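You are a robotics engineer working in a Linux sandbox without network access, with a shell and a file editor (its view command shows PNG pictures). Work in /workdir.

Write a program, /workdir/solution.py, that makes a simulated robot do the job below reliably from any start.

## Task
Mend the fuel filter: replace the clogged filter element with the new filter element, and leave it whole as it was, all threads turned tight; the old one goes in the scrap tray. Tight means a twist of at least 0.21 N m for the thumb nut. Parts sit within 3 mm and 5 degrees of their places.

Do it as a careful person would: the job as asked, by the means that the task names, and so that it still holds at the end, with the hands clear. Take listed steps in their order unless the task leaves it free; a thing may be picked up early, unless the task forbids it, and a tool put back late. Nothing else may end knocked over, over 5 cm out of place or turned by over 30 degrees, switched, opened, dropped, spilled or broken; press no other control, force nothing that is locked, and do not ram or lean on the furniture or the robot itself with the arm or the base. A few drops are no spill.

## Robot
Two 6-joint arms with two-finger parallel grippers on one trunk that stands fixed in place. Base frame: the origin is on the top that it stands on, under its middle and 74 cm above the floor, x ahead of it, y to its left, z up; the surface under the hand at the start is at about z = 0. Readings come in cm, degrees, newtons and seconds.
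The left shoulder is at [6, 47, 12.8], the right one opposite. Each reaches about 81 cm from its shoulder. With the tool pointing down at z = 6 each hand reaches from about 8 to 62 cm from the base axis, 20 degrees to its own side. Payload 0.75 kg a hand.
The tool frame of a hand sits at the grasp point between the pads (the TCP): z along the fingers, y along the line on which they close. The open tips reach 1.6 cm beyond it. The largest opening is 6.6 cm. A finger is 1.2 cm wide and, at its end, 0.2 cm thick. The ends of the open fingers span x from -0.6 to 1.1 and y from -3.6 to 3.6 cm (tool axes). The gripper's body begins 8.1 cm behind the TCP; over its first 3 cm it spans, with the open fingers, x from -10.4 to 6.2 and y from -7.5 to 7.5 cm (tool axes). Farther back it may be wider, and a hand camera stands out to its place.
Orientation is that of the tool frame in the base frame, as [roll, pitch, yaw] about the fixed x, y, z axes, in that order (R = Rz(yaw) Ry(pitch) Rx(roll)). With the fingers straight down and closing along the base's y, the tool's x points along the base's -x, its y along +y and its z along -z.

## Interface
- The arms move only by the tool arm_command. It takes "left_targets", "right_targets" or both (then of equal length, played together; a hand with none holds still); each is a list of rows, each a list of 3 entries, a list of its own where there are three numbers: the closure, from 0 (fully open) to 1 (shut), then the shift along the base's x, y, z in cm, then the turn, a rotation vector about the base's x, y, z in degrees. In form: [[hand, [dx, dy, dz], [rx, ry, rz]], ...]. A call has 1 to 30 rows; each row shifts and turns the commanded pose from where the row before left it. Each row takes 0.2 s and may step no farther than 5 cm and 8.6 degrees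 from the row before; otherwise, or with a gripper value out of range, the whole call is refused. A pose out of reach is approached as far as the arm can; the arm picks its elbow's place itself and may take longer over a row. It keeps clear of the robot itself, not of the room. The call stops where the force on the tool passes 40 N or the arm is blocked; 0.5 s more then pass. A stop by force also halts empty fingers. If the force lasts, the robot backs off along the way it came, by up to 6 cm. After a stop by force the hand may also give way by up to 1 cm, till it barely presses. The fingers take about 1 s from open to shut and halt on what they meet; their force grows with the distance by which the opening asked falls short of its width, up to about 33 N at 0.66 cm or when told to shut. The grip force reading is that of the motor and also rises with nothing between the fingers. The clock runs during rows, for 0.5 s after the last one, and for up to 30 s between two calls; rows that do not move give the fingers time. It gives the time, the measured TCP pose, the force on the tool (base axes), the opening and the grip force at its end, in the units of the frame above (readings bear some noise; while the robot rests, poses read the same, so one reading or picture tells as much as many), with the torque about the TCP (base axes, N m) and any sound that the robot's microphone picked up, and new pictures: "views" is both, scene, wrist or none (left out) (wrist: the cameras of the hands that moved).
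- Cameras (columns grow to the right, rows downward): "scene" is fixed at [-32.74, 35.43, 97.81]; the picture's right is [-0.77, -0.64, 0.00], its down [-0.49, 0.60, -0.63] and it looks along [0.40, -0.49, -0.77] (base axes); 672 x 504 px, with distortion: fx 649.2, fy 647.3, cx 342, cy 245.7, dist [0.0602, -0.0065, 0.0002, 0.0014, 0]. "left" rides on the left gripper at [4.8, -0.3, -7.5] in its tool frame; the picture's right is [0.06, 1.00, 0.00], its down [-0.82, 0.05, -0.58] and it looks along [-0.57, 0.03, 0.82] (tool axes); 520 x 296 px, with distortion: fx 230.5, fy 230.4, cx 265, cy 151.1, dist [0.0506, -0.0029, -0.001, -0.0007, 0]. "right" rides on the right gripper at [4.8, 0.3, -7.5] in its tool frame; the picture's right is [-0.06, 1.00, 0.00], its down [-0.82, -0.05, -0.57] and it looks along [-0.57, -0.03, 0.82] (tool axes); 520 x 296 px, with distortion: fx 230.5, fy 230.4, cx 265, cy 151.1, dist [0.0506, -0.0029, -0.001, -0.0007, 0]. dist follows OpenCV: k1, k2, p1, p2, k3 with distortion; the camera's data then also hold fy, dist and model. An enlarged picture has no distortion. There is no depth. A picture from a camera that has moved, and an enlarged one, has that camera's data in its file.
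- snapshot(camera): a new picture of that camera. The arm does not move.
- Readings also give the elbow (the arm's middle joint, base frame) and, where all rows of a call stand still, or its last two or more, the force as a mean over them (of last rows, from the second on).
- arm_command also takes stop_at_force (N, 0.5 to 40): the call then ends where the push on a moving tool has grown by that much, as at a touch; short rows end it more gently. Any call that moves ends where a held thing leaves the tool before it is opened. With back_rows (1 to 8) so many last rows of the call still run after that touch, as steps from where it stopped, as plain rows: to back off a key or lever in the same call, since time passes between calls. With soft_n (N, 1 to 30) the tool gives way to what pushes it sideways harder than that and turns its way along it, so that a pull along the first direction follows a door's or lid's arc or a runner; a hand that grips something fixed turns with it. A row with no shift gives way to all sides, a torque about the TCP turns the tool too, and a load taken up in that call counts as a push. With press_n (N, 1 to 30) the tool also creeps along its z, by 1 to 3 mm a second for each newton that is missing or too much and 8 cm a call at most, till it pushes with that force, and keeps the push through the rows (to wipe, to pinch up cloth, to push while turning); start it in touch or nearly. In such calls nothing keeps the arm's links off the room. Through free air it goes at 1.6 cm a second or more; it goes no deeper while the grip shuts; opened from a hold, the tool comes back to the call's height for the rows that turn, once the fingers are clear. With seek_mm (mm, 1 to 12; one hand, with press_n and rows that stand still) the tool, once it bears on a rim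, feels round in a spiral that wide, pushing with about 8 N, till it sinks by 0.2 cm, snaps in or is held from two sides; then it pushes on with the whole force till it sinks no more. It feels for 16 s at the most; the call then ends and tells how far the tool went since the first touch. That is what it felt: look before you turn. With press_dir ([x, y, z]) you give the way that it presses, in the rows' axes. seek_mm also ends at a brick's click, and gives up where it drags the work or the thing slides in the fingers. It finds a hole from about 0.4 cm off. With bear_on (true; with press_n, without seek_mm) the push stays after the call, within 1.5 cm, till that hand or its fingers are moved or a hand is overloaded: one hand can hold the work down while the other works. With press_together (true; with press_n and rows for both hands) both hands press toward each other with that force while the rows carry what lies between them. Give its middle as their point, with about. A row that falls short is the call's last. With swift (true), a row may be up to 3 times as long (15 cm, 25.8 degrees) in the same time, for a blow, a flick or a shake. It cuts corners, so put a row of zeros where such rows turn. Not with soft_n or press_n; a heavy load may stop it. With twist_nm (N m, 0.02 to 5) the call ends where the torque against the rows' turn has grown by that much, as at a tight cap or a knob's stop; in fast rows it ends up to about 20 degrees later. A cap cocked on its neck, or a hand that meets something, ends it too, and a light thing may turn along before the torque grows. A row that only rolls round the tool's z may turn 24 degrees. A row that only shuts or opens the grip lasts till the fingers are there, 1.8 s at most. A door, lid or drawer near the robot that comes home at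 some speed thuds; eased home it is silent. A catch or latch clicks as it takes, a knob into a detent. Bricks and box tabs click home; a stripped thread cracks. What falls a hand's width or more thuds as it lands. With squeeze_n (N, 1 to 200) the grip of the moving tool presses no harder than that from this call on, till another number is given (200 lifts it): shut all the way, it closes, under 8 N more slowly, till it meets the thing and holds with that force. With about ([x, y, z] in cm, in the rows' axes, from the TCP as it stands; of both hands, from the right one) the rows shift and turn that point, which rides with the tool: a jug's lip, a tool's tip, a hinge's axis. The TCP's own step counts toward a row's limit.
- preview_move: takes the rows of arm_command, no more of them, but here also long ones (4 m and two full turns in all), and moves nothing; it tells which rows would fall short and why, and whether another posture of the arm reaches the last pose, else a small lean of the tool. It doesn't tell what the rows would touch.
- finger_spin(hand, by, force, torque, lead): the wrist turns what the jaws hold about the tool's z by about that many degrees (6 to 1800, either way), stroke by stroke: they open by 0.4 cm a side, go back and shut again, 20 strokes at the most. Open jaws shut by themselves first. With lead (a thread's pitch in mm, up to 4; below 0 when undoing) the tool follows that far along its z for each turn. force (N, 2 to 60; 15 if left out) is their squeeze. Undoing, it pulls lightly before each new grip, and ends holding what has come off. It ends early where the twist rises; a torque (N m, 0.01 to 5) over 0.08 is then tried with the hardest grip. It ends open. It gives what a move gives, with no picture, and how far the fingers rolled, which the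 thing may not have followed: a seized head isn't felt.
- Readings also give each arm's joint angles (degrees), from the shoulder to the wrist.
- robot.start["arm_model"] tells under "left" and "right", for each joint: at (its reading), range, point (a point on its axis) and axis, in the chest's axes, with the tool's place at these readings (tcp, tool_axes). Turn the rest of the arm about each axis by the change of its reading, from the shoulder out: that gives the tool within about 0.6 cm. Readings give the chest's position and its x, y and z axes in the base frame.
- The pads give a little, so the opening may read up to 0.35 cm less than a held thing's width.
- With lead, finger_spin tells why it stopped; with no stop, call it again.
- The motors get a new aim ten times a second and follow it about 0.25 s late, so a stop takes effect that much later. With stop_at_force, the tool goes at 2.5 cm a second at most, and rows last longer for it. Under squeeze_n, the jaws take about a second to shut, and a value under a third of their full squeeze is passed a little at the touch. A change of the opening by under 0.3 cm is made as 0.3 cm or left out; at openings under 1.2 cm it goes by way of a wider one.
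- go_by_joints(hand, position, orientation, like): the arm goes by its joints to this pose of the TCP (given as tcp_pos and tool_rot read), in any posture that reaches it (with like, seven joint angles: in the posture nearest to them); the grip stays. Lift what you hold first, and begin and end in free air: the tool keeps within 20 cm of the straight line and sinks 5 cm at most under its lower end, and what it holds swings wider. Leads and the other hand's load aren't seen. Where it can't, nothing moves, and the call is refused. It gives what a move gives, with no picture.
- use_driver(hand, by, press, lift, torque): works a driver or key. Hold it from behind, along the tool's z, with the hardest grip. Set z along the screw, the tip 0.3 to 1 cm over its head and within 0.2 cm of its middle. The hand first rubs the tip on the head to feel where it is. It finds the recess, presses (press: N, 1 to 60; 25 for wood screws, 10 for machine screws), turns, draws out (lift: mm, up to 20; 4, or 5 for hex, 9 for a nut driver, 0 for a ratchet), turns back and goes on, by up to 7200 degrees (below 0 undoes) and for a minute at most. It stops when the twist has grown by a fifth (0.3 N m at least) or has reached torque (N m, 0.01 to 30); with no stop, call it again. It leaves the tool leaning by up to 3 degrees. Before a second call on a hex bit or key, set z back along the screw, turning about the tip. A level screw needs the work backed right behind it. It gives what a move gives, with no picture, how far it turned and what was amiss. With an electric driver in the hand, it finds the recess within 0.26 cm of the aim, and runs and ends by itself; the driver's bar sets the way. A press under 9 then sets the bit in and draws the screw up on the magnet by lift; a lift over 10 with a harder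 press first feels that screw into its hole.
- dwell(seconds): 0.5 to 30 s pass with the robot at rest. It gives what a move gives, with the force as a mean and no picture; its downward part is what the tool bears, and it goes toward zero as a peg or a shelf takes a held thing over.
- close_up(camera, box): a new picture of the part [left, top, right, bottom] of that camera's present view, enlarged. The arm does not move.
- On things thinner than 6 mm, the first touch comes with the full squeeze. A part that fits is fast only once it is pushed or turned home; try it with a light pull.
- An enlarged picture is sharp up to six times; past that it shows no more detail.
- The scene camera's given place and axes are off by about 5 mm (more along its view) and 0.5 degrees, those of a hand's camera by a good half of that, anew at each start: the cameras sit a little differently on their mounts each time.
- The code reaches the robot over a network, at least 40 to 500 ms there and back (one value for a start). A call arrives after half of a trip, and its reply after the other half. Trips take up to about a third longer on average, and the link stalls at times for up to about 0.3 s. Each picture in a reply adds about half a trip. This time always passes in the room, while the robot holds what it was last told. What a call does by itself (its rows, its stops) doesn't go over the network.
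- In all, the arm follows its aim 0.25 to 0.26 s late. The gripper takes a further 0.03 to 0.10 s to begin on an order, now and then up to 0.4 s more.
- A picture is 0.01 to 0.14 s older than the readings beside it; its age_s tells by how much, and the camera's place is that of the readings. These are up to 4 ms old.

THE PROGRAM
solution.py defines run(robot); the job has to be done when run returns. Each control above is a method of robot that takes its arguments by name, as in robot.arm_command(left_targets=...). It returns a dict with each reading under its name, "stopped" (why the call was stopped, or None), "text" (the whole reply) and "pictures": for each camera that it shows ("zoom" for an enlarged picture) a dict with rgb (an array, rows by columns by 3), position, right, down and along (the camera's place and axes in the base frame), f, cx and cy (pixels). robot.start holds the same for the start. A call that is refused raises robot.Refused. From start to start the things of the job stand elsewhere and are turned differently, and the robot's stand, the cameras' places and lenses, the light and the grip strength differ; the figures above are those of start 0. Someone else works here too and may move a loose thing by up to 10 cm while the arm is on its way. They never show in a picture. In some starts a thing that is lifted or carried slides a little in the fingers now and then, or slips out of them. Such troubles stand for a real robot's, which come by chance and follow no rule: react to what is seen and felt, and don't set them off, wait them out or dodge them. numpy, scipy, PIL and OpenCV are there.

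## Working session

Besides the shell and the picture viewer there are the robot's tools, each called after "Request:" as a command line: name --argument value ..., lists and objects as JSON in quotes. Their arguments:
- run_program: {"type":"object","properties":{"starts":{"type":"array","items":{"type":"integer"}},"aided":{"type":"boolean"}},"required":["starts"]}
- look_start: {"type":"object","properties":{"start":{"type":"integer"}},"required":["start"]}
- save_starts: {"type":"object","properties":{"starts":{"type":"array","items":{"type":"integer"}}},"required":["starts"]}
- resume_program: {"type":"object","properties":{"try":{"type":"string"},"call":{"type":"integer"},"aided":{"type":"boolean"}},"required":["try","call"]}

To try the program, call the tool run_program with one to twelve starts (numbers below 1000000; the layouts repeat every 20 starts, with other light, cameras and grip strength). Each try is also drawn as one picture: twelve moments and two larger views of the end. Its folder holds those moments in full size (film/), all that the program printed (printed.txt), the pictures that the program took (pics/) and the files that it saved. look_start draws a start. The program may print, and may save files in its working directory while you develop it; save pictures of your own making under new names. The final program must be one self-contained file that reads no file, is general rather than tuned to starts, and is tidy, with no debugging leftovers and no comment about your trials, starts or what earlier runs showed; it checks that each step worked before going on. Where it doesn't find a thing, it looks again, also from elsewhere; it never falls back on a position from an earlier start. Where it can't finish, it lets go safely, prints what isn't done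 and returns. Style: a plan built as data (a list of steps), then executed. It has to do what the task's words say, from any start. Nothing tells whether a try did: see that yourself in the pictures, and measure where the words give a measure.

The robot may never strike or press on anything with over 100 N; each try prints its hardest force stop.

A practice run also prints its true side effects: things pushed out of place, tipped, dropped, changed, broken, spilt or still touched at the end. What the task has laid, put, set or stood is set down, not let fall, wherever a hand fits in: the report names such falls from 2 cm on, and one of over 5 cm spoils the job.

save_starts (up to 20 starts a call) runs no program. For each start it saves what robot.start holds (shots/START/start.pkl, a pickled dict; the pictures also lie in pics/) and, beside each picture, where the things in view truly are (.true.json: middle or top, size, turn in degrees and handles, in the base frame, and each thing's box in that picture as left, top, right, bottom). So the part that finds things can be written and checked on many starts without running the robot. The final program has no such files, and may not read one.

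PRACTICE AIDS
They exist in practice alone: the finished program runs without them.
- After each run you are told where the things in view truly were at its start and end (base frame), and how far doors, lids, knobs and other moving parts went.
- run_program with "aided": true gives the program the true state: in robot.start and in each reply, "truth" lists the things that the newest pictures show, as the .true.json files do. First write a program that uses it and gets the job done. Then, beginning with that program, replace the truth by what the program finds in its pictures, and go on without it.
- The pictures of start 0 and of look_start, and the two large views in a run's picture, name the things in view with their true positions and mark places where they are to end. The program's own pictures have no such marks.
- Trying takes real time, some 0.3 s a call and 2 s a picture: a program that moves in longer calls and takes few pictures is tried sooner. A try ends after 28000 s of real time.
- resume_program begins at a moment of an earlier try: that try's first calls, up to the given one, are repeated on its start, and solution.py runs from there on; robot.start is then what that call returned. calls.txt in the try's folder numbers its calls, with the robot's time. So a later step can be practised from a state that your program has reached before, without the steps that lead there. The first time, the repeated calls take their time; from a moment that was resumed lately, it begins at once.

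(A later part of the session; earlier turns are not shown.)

```bash
cd /workdir; d=$(ls -d runs/* | tail -1); cat $d/printed.txt; ls $d/pics
```

```text
/workdir/runs/004_start0 ['.link', 'solution.py', 'printed.txt', 'pics'] True 2
[{'name': 'new filter element', 'centre': [12.9, -23.5, 4.1], 'size': [5.4, 5.4, 8.2], 'yaw': -125.0, 'tilt': 0, 'foot_top_z': [0.0, 8.2]}, {'name': 'filter cover', 'centre': [12.0, -10.0, 9.7], 'size': [7.4, 7.4, 5.8], 'yaw': -90.0, 'tilt': 0, 'foot_top_z': [6.8, 12.6]}, {'name': 'thumb nut', 'centre': [12.0, -10.0, 13.5], 'size': [3.2, 3.2, 1.8], 'yaw': -90.0, 'tilt': 0, 'foot_top_z': [12.6, 14.4]}, {'name': 'scrap', 'top': [15.0, 11.0, 0.4], 'size': [14.4, 12.4], 'yaw': -90.0}, {'name': 'duct tape', 'centre': [44.0, -65.0, 2.4], 'size': [11.5, 11.5, 4.8], 'yaw': -30.0, 'tilt': 0, 'foot_top_z': [0.0, 4.8]}, {'name': 'valve pack', 'centre': [14.4, 26.0, 1.1], 'size': [7.0, 3.6, 2.2], 'yaw': 180.0, 'tilt': 0, 'foot_top_z': [0.0, 2.2]}, {'name': 'leaflet', 'centre': [40.3, -6.0, 13.3], 'size': [42.0, 19.3, 26.5], 'yaw': -72.0, 'tilt': 0, 'foot_top_z': [0.0, 26.5]}]
{'stopped': None, 'text': 'every row is in reach', 'every row is in reach': '', 'truth': [{'name': 'new filter element', 'centre': [12.9, -23.5, 4.1], 'size': [5.4, 5.4, 8.2], 'yaw': -125.0, 'tilt': 0, 'foot_top_z': [0.0, 8.2]}, {'name': 'filter cover', 'centre': [12.0, -10.0, 9.7], 'size': [7.4, 7.4, 5.8], 'yaw': -90.0, 'tilt': 0, 'foot_top_z': [6.8, 12.6]}, {'name': 'thumb nut', 'centre': [12.0, -10.0, 13.5], 'size': [3.2, 3.2, 1.8], 'yaw': -90.0, 'tilt': 0, 'foot_top_z': [12.6, 14.4]}, {'name': 'scrap', 'top': [15.0, 11.0, 0.4], 'size': [14.4, 12.4], 'yaw': -90.0}, {'name': 'duct tape', 'centre': [44.0, -65.0, 2.4], 'size': [11.5, 11.5, 4.8], 'yaw': -30.0, 'tilt': 0, 'foot_top_z':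 [0.0, 4.8]}, {'name': 'valve pack', 'centre': [14.4, 26.0, 1.1], 'size': [7.0, 3.6, 2.2], 'yaw': 180.0, 'tilt': 0, 'foot_top_z': [0.0, 2.2]}, {'name': 'leaflet', 'centre': [40.3, -6.0, 13.3], 'size': [42.0, 19.3, 26.5], 'yaw': -72.0, 'tilt': 0, 'foot_top_z': [0.0, 26.5]}], 'pictures': {}}
clock: 4.7
left_tcp_pos: [29.97, 46.93, 32.41]
left_tool_rot: [179.9, -1.0, -179.9]
left_contact_force: [-0.2, -1.3, -0.4]
left_moment: [-0.01, -0.01, -0.01]
left_width: 6.59
left_grip_force: 0.1
left_joint angles: [0.2, -19.1, 0.0, 91.1, -0.1, 109.1, 0.2]
left_elbow: [1.78, 47.01, 43.11]
right_tcp_pos: [12.01, -10.53, 24.74]
right_tool_rot: [179.7, -0.7, -100.1]
right_contact_force: [-0.6, -1.6, -0.5]
right_moment: [-0.01, -0.04, -0.05]
right_width: 6.59
right_grip_force: 0.1
right_joint angles: [80.5, 2.6, 0.0, 83.2, 0.3, 95.0, 0.5]
right_elbow: [7.21, -39.78, 42.5]
right joints allow a turn about the tool's z of: [170.0, -170.0]
chest position: [0.0, 0.01, 12.8]
chest axes: [[1.0, 0.0, 0.0], [0.0, 1.0, 0.0], [0.0, 0.0, 1.0]]
dict_keys(['stopped', 'text', 'clock', 'left_tcp_pos', 'left_tool_rot', 'left_contact_force', 'left_moment', 'left_width', 'left_grip_force', 'left_joint angles', 'left_elbow', 'right_tcp_pos', 'right_tool_rot', 'right_contact_force', 'right_moment', 'right_width', 'right_grip_force', 'right_joint angles', 'right_elbow', "right joints allow a turn about the tool's z of", 'chest position', 'chest axes', 'truth', 'pictures'])
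[{'name': 'new filter element', 'centre': [12.9, -23.5, 4.1], 'size': [5.4, 5.4, 8.2], 'yaw': -125.0, 'tilt': 0, 'foot_top_z': [0.0, 8.2]}, {'name': 'filter cover', 'centre': [12.0, -10.0, 9.7], 'size': [7.4, 7.4, 5.8], 'yaw': -90.0, 'tilt': 0, 'foot_top_z': [6.8, 12.6]}, {'name': 'thumb nut', 'centre': [12.0, -10.0, 13.5], 'size': [3.2, 3.2, 1.8], 'yaw': -90.0, 'tilt': 0, 'foot_top_z': [12.6, 14.4]}, {'name': 'scrap', 'top': [15.0, 11.0, 0.4], 'size': [14.4, 12.4], 'yaw': -90.0}, {'name': 'leaflet', 'centre': [40.3, -6.0, 13.3], 'size': [42.0, 19.3, 26.5], 'yaw': -72.0, 'tilt': 0, 'foot_top_z': [0.0, 26.5]}, {'name': 'scrap tray', 'centre': [15.0, 11.0, 1.8], 'size': [15.0, 13.0, 3.5], 'yaw': -90.0, 'tilt': 0, 'foot_top_z': [0.0, 3.5]}, {'name': 'ball bearing', 'centre': [-11.6, -6.0, 0.7], 'size': [4.7, 4.7, 1.4], 'yaw': -97.0, 'tilt': 0, 'foot_top_z': [0.0, 1.4]}, {'name': 'valve pack', 'centre': [14.4, 26.0, 1.1], 'size': [7.0, 3.6, 2.2], 'yaw': 180.0, 'tilt': 0, 'foot_top_z': [0.0, 2.2]}]
4.7 [12.01, -10.53, 24.74] [179.7, -0.7, -100.1] [-0.6, -1.6, -0.5] [-0.01, -0.04, -0.05] [80.5, 2.6, 0.0, 83.2, 0.3, 95.0, 0.5] None
5.9 [12.0, -10.44, 24.74] [179.7, -0.7, -100.1] [-0.9, -3.5, -1.2] [-0.04, -0.02, 0.02] [80.5, 2.7, 0.0, 83.0, 0.3, 95.0, 0.5] None
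7.5 [12.0, -10.41, 24.75] [179.7, -0.6, -100.0] [-1.0, -2.5, -0.7] [0.01, -0.02, -0.03] [80.5, 2.7, 0.0, 83.0, 0.3, 95.0, 0.5] None
[0.1, 0, 0] 8.3 [12.0, -10.39, 24.73] [179.7, -0.6, -99.9] [0.1, -2.1, -1.3] [-0.01, -0.03, -0.04] [80.5, 2.8, 0.0, 82.9, 0.3, 95.0, 0.4] None
[0.1, 0, 0] 9.1 [12.02, -10.37, 24.71] [179.7, -0.7, -99.7] [-0.4, -1.8, -0.7] [-0.04, -0.04, -0.05] [80.5, 2.9, 0.0, 82.9, 0.3, 95.0, 0.2] None
[0.1, 0, 0] 9.9 [12.03, -10.35, 24.68] [179.7, -0.7, -99.5] [-1.1, -2.0, -0.6] [-0.01, 0.01, -0.05] [80.5, 2.9, 0.0, 82.9, 0.3, 95.0, 0.0] None
[0.1, 0, 0] 10.7 [12.1, -10.33, 24.71] [179.7, -0.6, -99.5] [-0.5, -1.4, -1.5] [-0.03, -0.03, -0.05] [80.4, 2.9, 0.0, 82.9, 0.3, 94.9, -0.1] None
[0.1, 0, 0] 11.5 [12.21, -10.31, 24.67] [179.7, -0.6, -99.5] [-0.5, -1.8, -1.4] [-0.05, -0.02, -0.02] [80.2, 3.0, 0.0, 82.8, 0.3, 94.9, -0.3] None
[-0.1, 0, 0] 12.3 [12.21, -10.3, 24.67] [179.6, -0.6, -99.5] [-1.1, -1.4, -2.0] [-0.04, -0.01, 0.0] [80.2, 3.0, 0.0, 82.8, 0.3, 94.8, -0.3] None
[-0.1, 0, 0] 13.1 [12.21, -10.29, 24.68] [179.6, -0.6, -99.5] [-0.7, -1.8, -0.8] [-0.04, 0.02, 0.01] [80.2, 3.1, 0.0, 82.8, 0.3, 94.8, -0.3] None
[-0.1, 0, 0] 13.8 [12.21, -10.28, 24.68] [179.6, -0.6, -99.5] [-0.7, -1.9, -1.2] [-0.06, -0.01, 0.02] [80.2, 3.1, 0.0, 82.7, 0.4, 94.8, -0.3] None
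[-0.1, 0, 0] 14.6 [12.21, -10.27, 24.69] [179.6, -0.6, -99.5] [-0.5, -1.1, -0.1] [-0.02, 0.01, 0.04] [80.2, 3.1, 0.0, 82.7, 0.4, 94.8, -0.3] None
[-0.1, 0, 0] 15.4 [12.15, -10.19, 24.68] [179.6, -0.4, -99.5] [0.0, -0.6, -0.7] [0.0, -0.02, 0.0] [80.3, 3.1, 0.0, 82.7, 0.4, 94.7, -0.1] None
[0, 0, 0.2] 16.2 [12.13, -10.24, 24.69] [179.6, -0.6, -99.5] [-0.7, -2.0, -1.0] [0.04, 0.0, 0.01] [80.4, 3.1, 0.0, 82.7, 0.4, 94.8, -0.1] None
[0, 0, 0.2] 17.0 [12.11, -10.24, 24.85] [179.6, -0.6, -99.6] [0.1, -2.9, -1.5] [0.04, -0.03, 0.03] [80.4, 3.1, 0.0, 82.3, 0.4, 95.2, -0.1] None
[0, 0, 0.2] 17.8 [12.12, -10.23, 25.18] [179.6, -0.5, -99.5] [-0.3, -2.6, -2.0] [0.03, -0.02, 0.05] [80.4, 3.1, 0.0, 81.7, 0.4, 95.7, -0.1] None
[0, 0, 0.2] 18.6 [12.1, -10.27, 25.35] [179.6, -0.5, -99.6] [-0.8, -2.5, -1.8] [0.0, -0.05, 0.03] [80.4, 3.1, 0.0, 81.4, 0.4, 96.1, -0.1] None
[0, 0, -0.2] 19.4 [12.1, -10.22, 25.35] [179.6, -0.4, -99.6] [0.7, -0.8, 0.1] [-0.07, -0.01, 0.04] [80.4, 3.1, 0.0, 81.4, 0.4, 96.0, -0.1] None
[0, 0, -0.2] 20.2 [12.09, -10.13, 25.36] [179.6, -0.2, -99.6] [0.7, 0.2, 0.4] [-0.02, 0.0, 0.02] [80.4, 3.1, 0.0, 81.4, 0.4, 95.7, -0.1] None
[0, 0, -0.2] 20.9 [12.12, -10.03, 25.34] [179.6, 0.2, -99.6] [0.1, 0.4, 1.1] [-0.04, 0.0, 0.03] [80.4, 3.1, 0.0, 81.4, 0.4, 95.4, -0.1] None
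[0, 0, -0.2] 21.7 [12.11, -10.01, 25.07] [179.6, 0.1, -99.6] [0.9, 0.5, 1.3] [-0.03, 0.0, 0.03] [80.4, 3.1, 0.0, 81.9, 0.4, 95.0, -0.1] None
[0, 0.2, 0] 22.5 [12.16, -9.98, 24.95] [179.6, -0.1, -99.6] [1.0, -0.1, -0.2] [-0.02, 0.0, 0.0] [80.4, 3.3, 0.0, 81.9, 0.4, 94.9, -0.1] None
[0, 0.2, 0] 23.3 [12.13, -9.89, 24.66] [179.6, -0.5, -99.6] [-0.1, -3.1, -0.8] [0.02, 0.0, 0.04] [80.4, 3.8, 0.0, 81.9, 0.4, 94.9, 0.0] None
[0, 0.2, 0] 24.1 [12.17, -9.65, 24.62] [179.6, -0.5, -99.6] [-1.5, -1.9, -1.0] [0.04, -0.02, 0.01] [80.4, 4.2, 0.0, 81.4, 0.4, 95.0, 0.0] None
[0, -0.2, 0] 25.0 [12.15, -9.67, 24.63] [179.6, -0.6, -99.6] [-0.2, -1.7, -0.4] [0.03, -0.01, 0.05] [80.5, 4.2, 0.0, 81.4, 0.4, 95.1, 0.0] None
[0, -0.2, 0] 25.8 [12.15, -9.67, 24.63] [179.6, -0.6, -99.5] [0.9, 1.7, 0.7] [-0.01, -0.02, 0.03] [80.5, 4.2, 0.0, 81.4, 0.4, 95.1, 0.0] None
[0, -0.2, 0] 26.6 [12.11, -9.74, 24.53] [179.6, -0.7, -99.5] [0.9, 3.1, 1.1] [-0.04, -0.03, -0.03] [80.5, 4.2, 0.0, 81.6, 0.4, 95.0, 0.0] None
28.2 [12.16, -9.9, 19.65] [179.6, -0.6, -99.7] [0.6, 1.7, 1.6] [-0.04, 0.0, -0.01] [80.4, 3.8, 0.0, 91.4, 0.4, 85.4, 0.0] None
dict_keys(['stopped', 'text', '2.03 times; it has an f, cx and cy of its own', 'truth', 'pictures'])
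000_left.json
000_left.png
000_right.json
000_right.png
000_scene.json
000_scene.png
002_right.json
002_right.png
002_scene.json
002_scene.png
033_right.json
033_right.png
033_scene.json
033_scene.png
034_zoom.json
034_zoom.png
```

```bash
cd /workdir; cat > mont.py <<'E'
import sys
from PIL import Image, ImageDraw
def mont(files, out, cols=2, scale=1.0):
    ims=[Image.open(f).convert('RGB') for f in files]
    ims=[i.resize((int(i.width*scale),int(i.height*scale)),Image.LANCZOS) if scale!=1 else i for i in ims]
    rows=[ims[i:i+cols] for i in range(0,len(ims),cols)]
    W=max(sum(i.width for i in r) for r in rows); H=sum(max(i.height for i in r) for r in rows)
    M=Image.new('RGB',(W,H)); y=0; k=0; d=ImageDraw.Draw(M)
    for r in rows:
        x=0
        for i in r:
            M.paste(i,(x,y)); d.text((x+3,y+2),files[k].split('/')[-1][:-4],fill=(255,0,255)); x+=i.width; k+=1
        y+=max(i.height for i in r)
    M.save(out)
if __name__=='__main__':
    mont(sys.argv[3:],'/workdir/pics/m.png',int(sys.argv[1]),float(sys.argv[2]))
E
d=runs/004_start0/pics; python3 mont.py 2 1 $d/002_scene.png $d/033_scene.png $d/002_right.png $d/033_right.png $d/034_zoom.png
```

```text
(no output)
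```

View /workdir/pics/m.png

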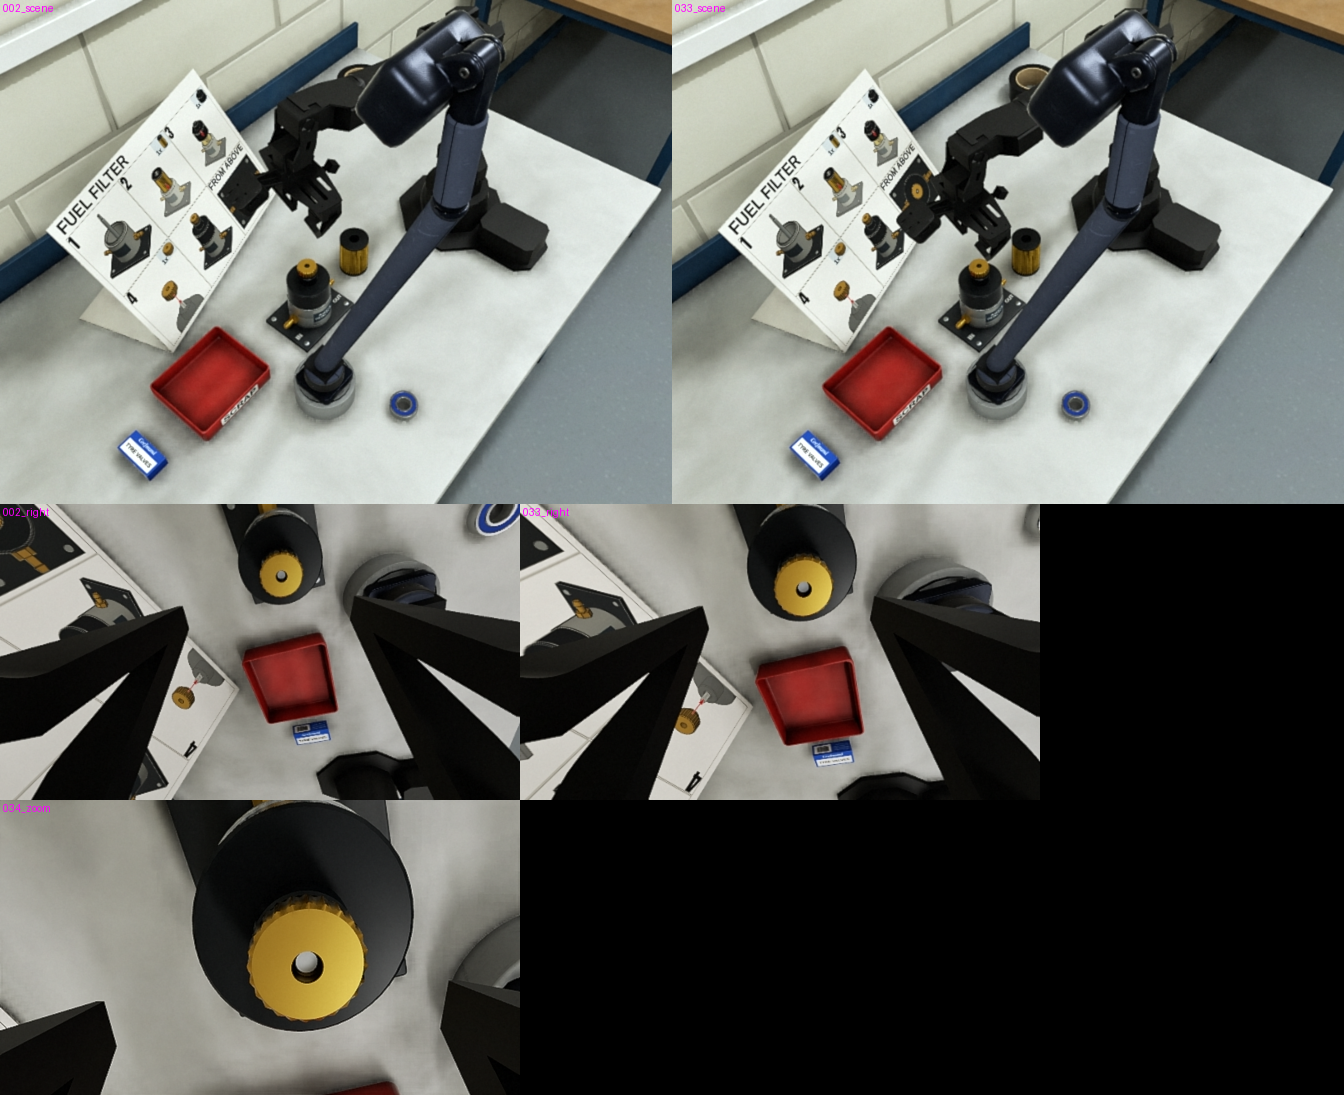

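```bash
mkdir -p /workdir/dev; cd /workdir; cat > dev/lib0.py <<'E'
import numpy as np, pickle, cv2
from scipy.spatial.transform import Rotation as Rot
LOG=open('log.txt','a')
def log(*a):
    print(*[np.round(x,2) if isinstance(x,(np.ndarray,float)) else x for x in a],file=LOG,flush=True)
def project(pic,P):
    d=np.atleast_2d(P)-pic['position']; z=d@pic['along']; x=d@pic['right']/z; y=d@pic['down']/z
    if 'dist' in pic:
        k1,k2,p1,p2,k3=pic['dist']; r2=x*x+y*y; s=1+k1*r2+k2*r2*r2
        x,y=x*s+2*p1*x*y+p2*(r2+2*x*x), y*s+p1*(r2+2*y*y)+2*p2*x*y
    return np.c_[pic['f']*x+pic['cx'],pic.get('fy',pic['f'])*y+pic['cy']]
class Dev:
    def __init__(s,robot):
        s.robot=robot; s.r=robot.start; s.grip={'left':0,'right':0}; s.shots=[]; s.full=dict(robot.start.get('pictures',{}))
    def pose(s,h): return np.array(s.r[h+'_tcp_pos']), Rot.from_euler('xyz',s.r[h+'_tool_rot'],degrees=True)
    def show(s,h,tag=''):
        r=s.r; log(tag,r['clock'], r[h+'_tcp_pos'], r[h+'_tool_rot'],'F', r[h+'_contact_force'], r[h+'_moment'],'w',r[h+'_width'],r[h+'_grip_force'], r['stopped'])
    def cmd(s,h,rows,**k):
        s.r=s.robot.arm_command(**{h+'_targets':[[float(g),[float(x) for x in d],[float(x) for x in v]] for g,d,v in rows]},**k); return s.r
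    def rel(s,h,d,v=(0,0,0),step=2.0,**k):
        d=np.array(d,float); v=np.array(v,float); n=int(max(1,np.ceil(np.linalg.norm(d)/step),np.ceil(np.linalg.norm(v)/6)))
        rows=[[s.grip[h],d/n,v/n]]*n
        while rows: s.cmd(h,rows[:30],**k); rows=rows[30:]
        return s.r
    def go(s,h,p,R,it=1,**k):
        for i in range(it):
            p0,R0=s.pose(h); s.rel(h,np.array(p)-p0,(R*R0.inv()).as_rotvec(degrees=True),**k)
    def close(s,h,g,**k):
        s.grip[h]=g; return s.cmd(h,[[g,(0,0,0),(0,0,0)]]*2,**k)
    def keep(s,tag,cam,pic,truth=None):
        s.shots.append(dict(tag=tag,cam=cam,pic=pic,r={k:v for k,v in s.r.items() if k not in('pictures','text')},truth=truth))
        pickle.dump(s.shots,open('shots.pkl','wb'))
    def snap(s,cam,tag=''):
        r=s.robot.snapshot(camera=cam); s.full[cam]=r['pictures'][cam]; s.keep(tag,cam,s.full[cam],r.get('truth')); return s.full[cam]
    def zoom(s,cam,box,tag=''):
        r=s.robot.close_up(camera=cam,box=[int(b) for b in box]); s.keep(tag,cam,r['pictures']['zoom'],r.get('truth')); return r['pictures']['zoom']
    def zoom_at(s,cam,P,z,tag=''):
        pic=s.full[cam]; H,W=pic['rgb'].shape[:2]; u,v=project(pic,np.array(P,float))[0]
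        w,h=W/z,H/z; l=np.clip(u-w/2,0,W-w); t=np.clip(v-h/2,0,H-h)
        return s.zoom(cam,[l,t,l+w,t+h],tag)
def down(yaw,tilt=0):
    return Rot.from_euler('z',yaw,degrees=True)*Rot.from_euler('y',-tilt,degrees=True)*Rot.from_euler('xyz',[180,0,180],degrees=True)
def facing(h,p):
    return np.degrees(np.arctan2(p[1]-(47 if h=='left' else -47),p[0]-6))
E
cat > solution.py <<'E'
import sys; sys.path.insert(0,'/workdir/dev')
from lib0 import *
def run(robot):
    D=Dev(robot); h='left'; F=np.array([27,5,0.])
    D.go('right',[28,-30,32],down(20))
    y=facing(h,F); u=np.array([np.cos(np.radians(y)),np.sin(np.radians(y)),0])
    D.snap('scene','s')
    for z in (12,5): D.zoom_at('scene',F+[0,0,z],6,'s')
    D.zoom_at('scene',F+[0,0,6],3,'s')
    D.zoom_at('scene',[28.4,-13.1,4],6,'s')
    for back,z,tilt in ((0,24,0),(6,24,0),(6,19,0),(0,19,0),(0,16,0),(9,17,30)):
        D.go(h,F-u*back+[0,0,z],down(y,tilt),2); D.show(h)
        D.snap(h,'w'); D.zoom_at(h,F+[0,0,9],2,'w')
E
```

```text
(no output)
```

Request:
run_program --starts '[10]' --aided true

```text
start 10: the program ran to its end; ended at 24 s after 30 calls; force stops 0; side effects: none; picture: runs/005_start10/film.png
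truly, at the start (base frame, cm): new filter element middle [28.4, -13.1, 4.1], turned 99.0 degrees; filter cover middle [27.0, 5.0, 9.7], turned -90.0 degrees; thumb nut middle [27.0, 5.0, 13.5], turned -90.0 degrees; scrap top [30.0, 26.0, 0.4], turned -90.0 degrees; scrap tray middle [30.0, 26.0, 1.8], turned -90.0 degrees; valve pack middle [29.4, 41.0, 1.1], turned 180.0 degrees; leaflet middle [58.3, 1.5, 13.3], turned -95.0 degrees
truly, at the end (base frame, cm): new filter element middle [28.4, -13.1, 4.1], turned 99.0 degrees; filter cover middle [27.0, 5.0, 9.7], turned -90.0 degrees; thumb nut middle [27.0, 5.0, 13.5], turned -90.0 degrees; scrap top [30.0, 26.0, 0.4], turned -90.0 degrees; scrap tray middle [30.0, 26.0, 1.8], turned -90.0 degrees; valve pack middle [29.4, 41.0, 1.1], turned 180.0 degrees; leaflet middle [58.3, 1.5, 13.3], turned -95.0 degrees
```

```bash
cd /workdir; d=$(ls -d runs/* | tail -1); cat $d/log.txt; python3 mont.py 2 1 $(ls $d/pics/*zoom.png | head -4); cp pics/m.png pics/m1.png;  python3 mont.py 3 1 $(ls $d/pics/*zoom.png | tail -6)
```

```text
 8.4 [26.99, 4.92, 24.01] [-179.8, 0.0, 116.4] F [-2.6, 2.5, -2.4] [-0.06, 0.01, 0.02] w 6.6 0.0 None
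 11.3 [24.29, 10.45, 24.0] [-179.9, -0.2, 116.3] F [2.0, -2.2, 1.7] [0.04, 0.03, -0.04] w 6.6 0.1 None
 14.0 [24.12, 10.39, 18.98] [179.9, 0.4, 116.4] F [1.3, -3.2, 0.2] [0.01, 0.0, 0.04] w 6.6 0.1 None
 16.9 [27.03, 4.91, 19.06] [179.9, 0.0, 116.7] F [-2.3, 2.1, -1.3] [-0.05, 0.03, 0.01] w 6.6 0.0 None
 19.6 [27.06, 5.0, 15.58] [180.0, -0.2, 116.7] F [1.2, -1.7, 1.1] [0.05, -0.02, 0.03] w 6.6 0.1 None
 22.9 [23.03, 13.15, 17.08] [-179.8, 30.0, 116.6] F [0.9, -1.2, 0.0] [0.0, 0.02, 0.03] w 6.6 0.1 None
```

View /workdir/pics/m1.png

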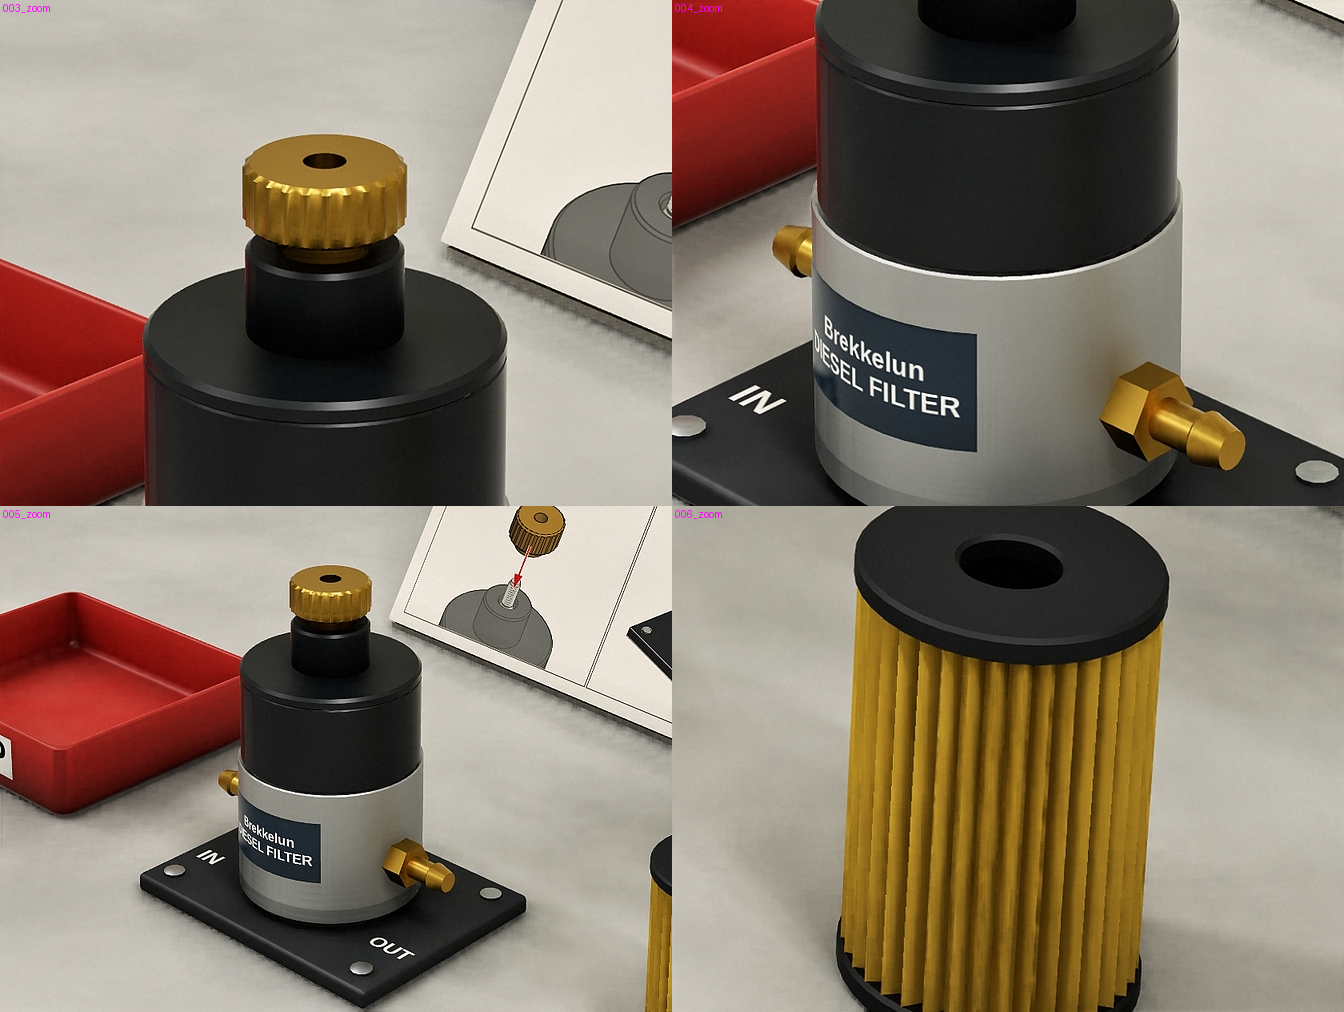

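View /workdir/pics/m.png

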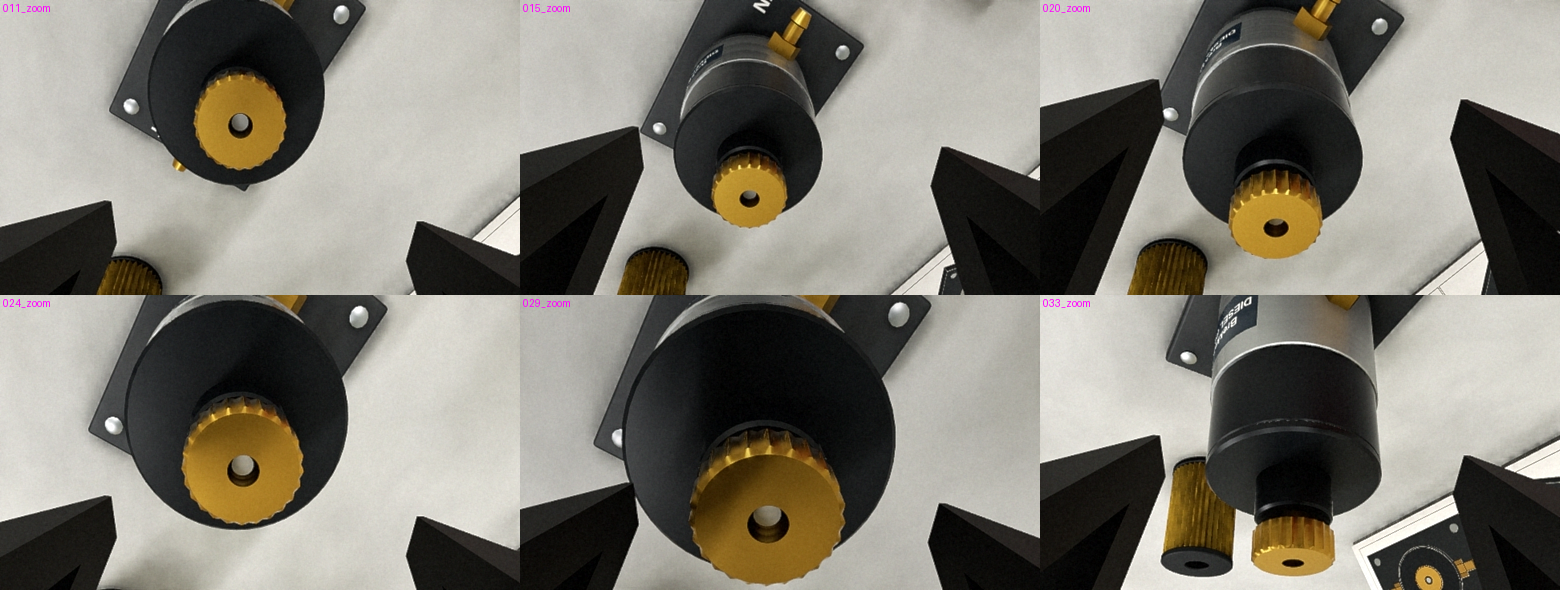

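```bash
cd /workdir; cat > solution.py <<'E'
import sys; sys.path.insert(0,'/workdir/dev')
from lib0 import *
def run(robot):
    D=Dev(robot); h='right'
    D.go(h,[22,-30,22],down(50))
    for g in (0,0.25,0.5,0.75,1):
        D.close(h,g); D.close(h,g); D.show(h)
        D.snap(h,'f'); D.zoom(h,[160,60,368,178],'f')
    # rolls above the filter
    D.close(h,0)
    F=np.array([27,-15,0.]); y=facing(h,F)
    for a in (0,-60,-120,-60,0,60,120,60,0):
        D.go(h,F+[0,0,22],down(y+a),1); D.show(h)
        D.snap(h,'w'); D.zoom_at(h,F+[0,0,9],2,'w')
E
```

```text
(no output)
```

Request:
run_program --starts '[9]'

```text
start 9: the program ran to its end; ended at 45 s after 49 calls; force stops 0; side effects: none; picture: runs/006_start9/film.png
truly, at the start (base frame, cm): new filter element middle [16.3, -24.6, 4.1], turned 92.0 degrees; filter cover middle [27.0, -15.0, 9.7], turned -90.0 degrees; thumb nut middle [27.0, -15.0, 13.5], turned -90.0 degrees; scrap top [30.0, 6.0, 0.4], turned -90.0 degrees; leaflet middle [53.7, -14.4, 13.3], turned -93.0 degrees; valve pack middle [29.4, 21.0, 1.1], turned 180.0 degrees; ball bearing middle [3.4, -11.0, 0.7], turned -97.0 degrees
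truly, at the end (base frame, cm): new filter element middle [16.3, -24.6, 4.1], turned 92.0 degrees; filter cover middle [27.0, -15.0, 9.7], turned -90.0 degrees; thumb nut middle [27.0, -15.0, 13.5], turned -90.0 degrees; scrap top [30.0, 6.0, 0.4], turned -90.0 degrees; leaflet middle [53.7, -14.4, 13.3], turned -93.0 degrees; scrap tray middle [30.0, 6.0, 1.8], turned -90.0 degrees; ball bearing middle [3.4, -11.0, 0.7], turned -97.0 degrees; valve pack middle [29.4, 21.0, 1.1], turned 180.0 degrees
```

```bash
cd /workdir; d=$(ls -d runs/* | tail -1); cat $d/log.txt; python3 mont.py 3 1 $(ls $d/pics/*zoom.png | head -5) $(ls $d/pics/*right.png | sed -n '2p;4p;6p;7p')
```

```text
 4.5 [21.93, -30.11, 21.97] [179.3, -0.2, -130.6] F [1.9, 0.8, 1.5] [-0.03, 0.05, -0.01] w 6.6 0.1 None
 7.1 [21.91, -30.13, 21.95] [179.3, -0.3, -130.5] F [1.2, 0.1, 0.9] [0.02, 0.02, 0.01] w 5.01 0.1 None
 9.7 [21.9, -30.14, 21.93] [179.3, -0.3, -130.4] F [0.3, 1.1, 1.0] [0.0, 0.01, -0.05] w 3.3 0.0 None
 12.3 [21.88, -30.15, 21.93] [179.3, -0.3, -130.3] F [0.5, 1.4, 0.6] [0.01, 0.04, -0.02] w 1.71 0.0 None
 14.9 [21.87, -30.15, 21.92] [179.3, -0.3, -130.2] F [0.4, 1.2, 0.1] [0.01, 0.02, -0.04] w 0.0 26.1 None
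 19.5 [26.95, -15.41, 22.0] [-179.8, -0.2, -123.4] F [-1.5, -2.0, -1.6] [0.04, 0.01, 0.03] w 6.6 0.0 None
 22.7 [27.22, -14.8, 21.79] [-178.8, 0.5, 177.2] F [-0.1, -1.0, -0.1] [-0.03, 0.01, 0.04] w 6.6 0.0 None
 25.8 [27.2, -14.71, 21.77] [179.8, 1.4, 116.8] F [1.5, 1.9, 1.1] [0.0, -0.01, 0.07] w 6.6 0.1 None
 28.8 [26.74, -14.88, 21.97] [-179.6, -1.4, 176.2] F [0.5, 2.6, 0.6] [-0.03, -0.01, 0.01] w 6.6 0.1 None
 32.0 [26.84, -14.94, 21.98] [178.7, -0.9, -123.4] F [1.6, 1.6, 0.6] [0.02, -0.04, -0.01] w 6.6 0.0 None
 35.2 [27.03, -15.03, 21.98] [178.7, 0.7, -63.4] F [0.8, 2.8, 0.7] [0.01, 0.04, -0.02] w 6.6 0.0 None
 38.4 [27.04, -15.29, 22.15] [179.6, 1.8, -3.5] F [-1.3, -1.3, -1.4] [0.03, -0.02, -0.03] w 6.6 0.0 None
 41.3 [27.22, -15.06, 22.09] [-179.7, -1.3, -62.4] F [-0.2, 0.3, -0.2] [0.04, 0.07, 0.03] w 6.6 0.1 None
 44.7 [27.03, -14.98, 22.08] [-178.8, -0.5, -123.2] F [0.6, 0.8, 0.4] [-0.03, 0.0, 0.04] w 6.6 0.0 None
```

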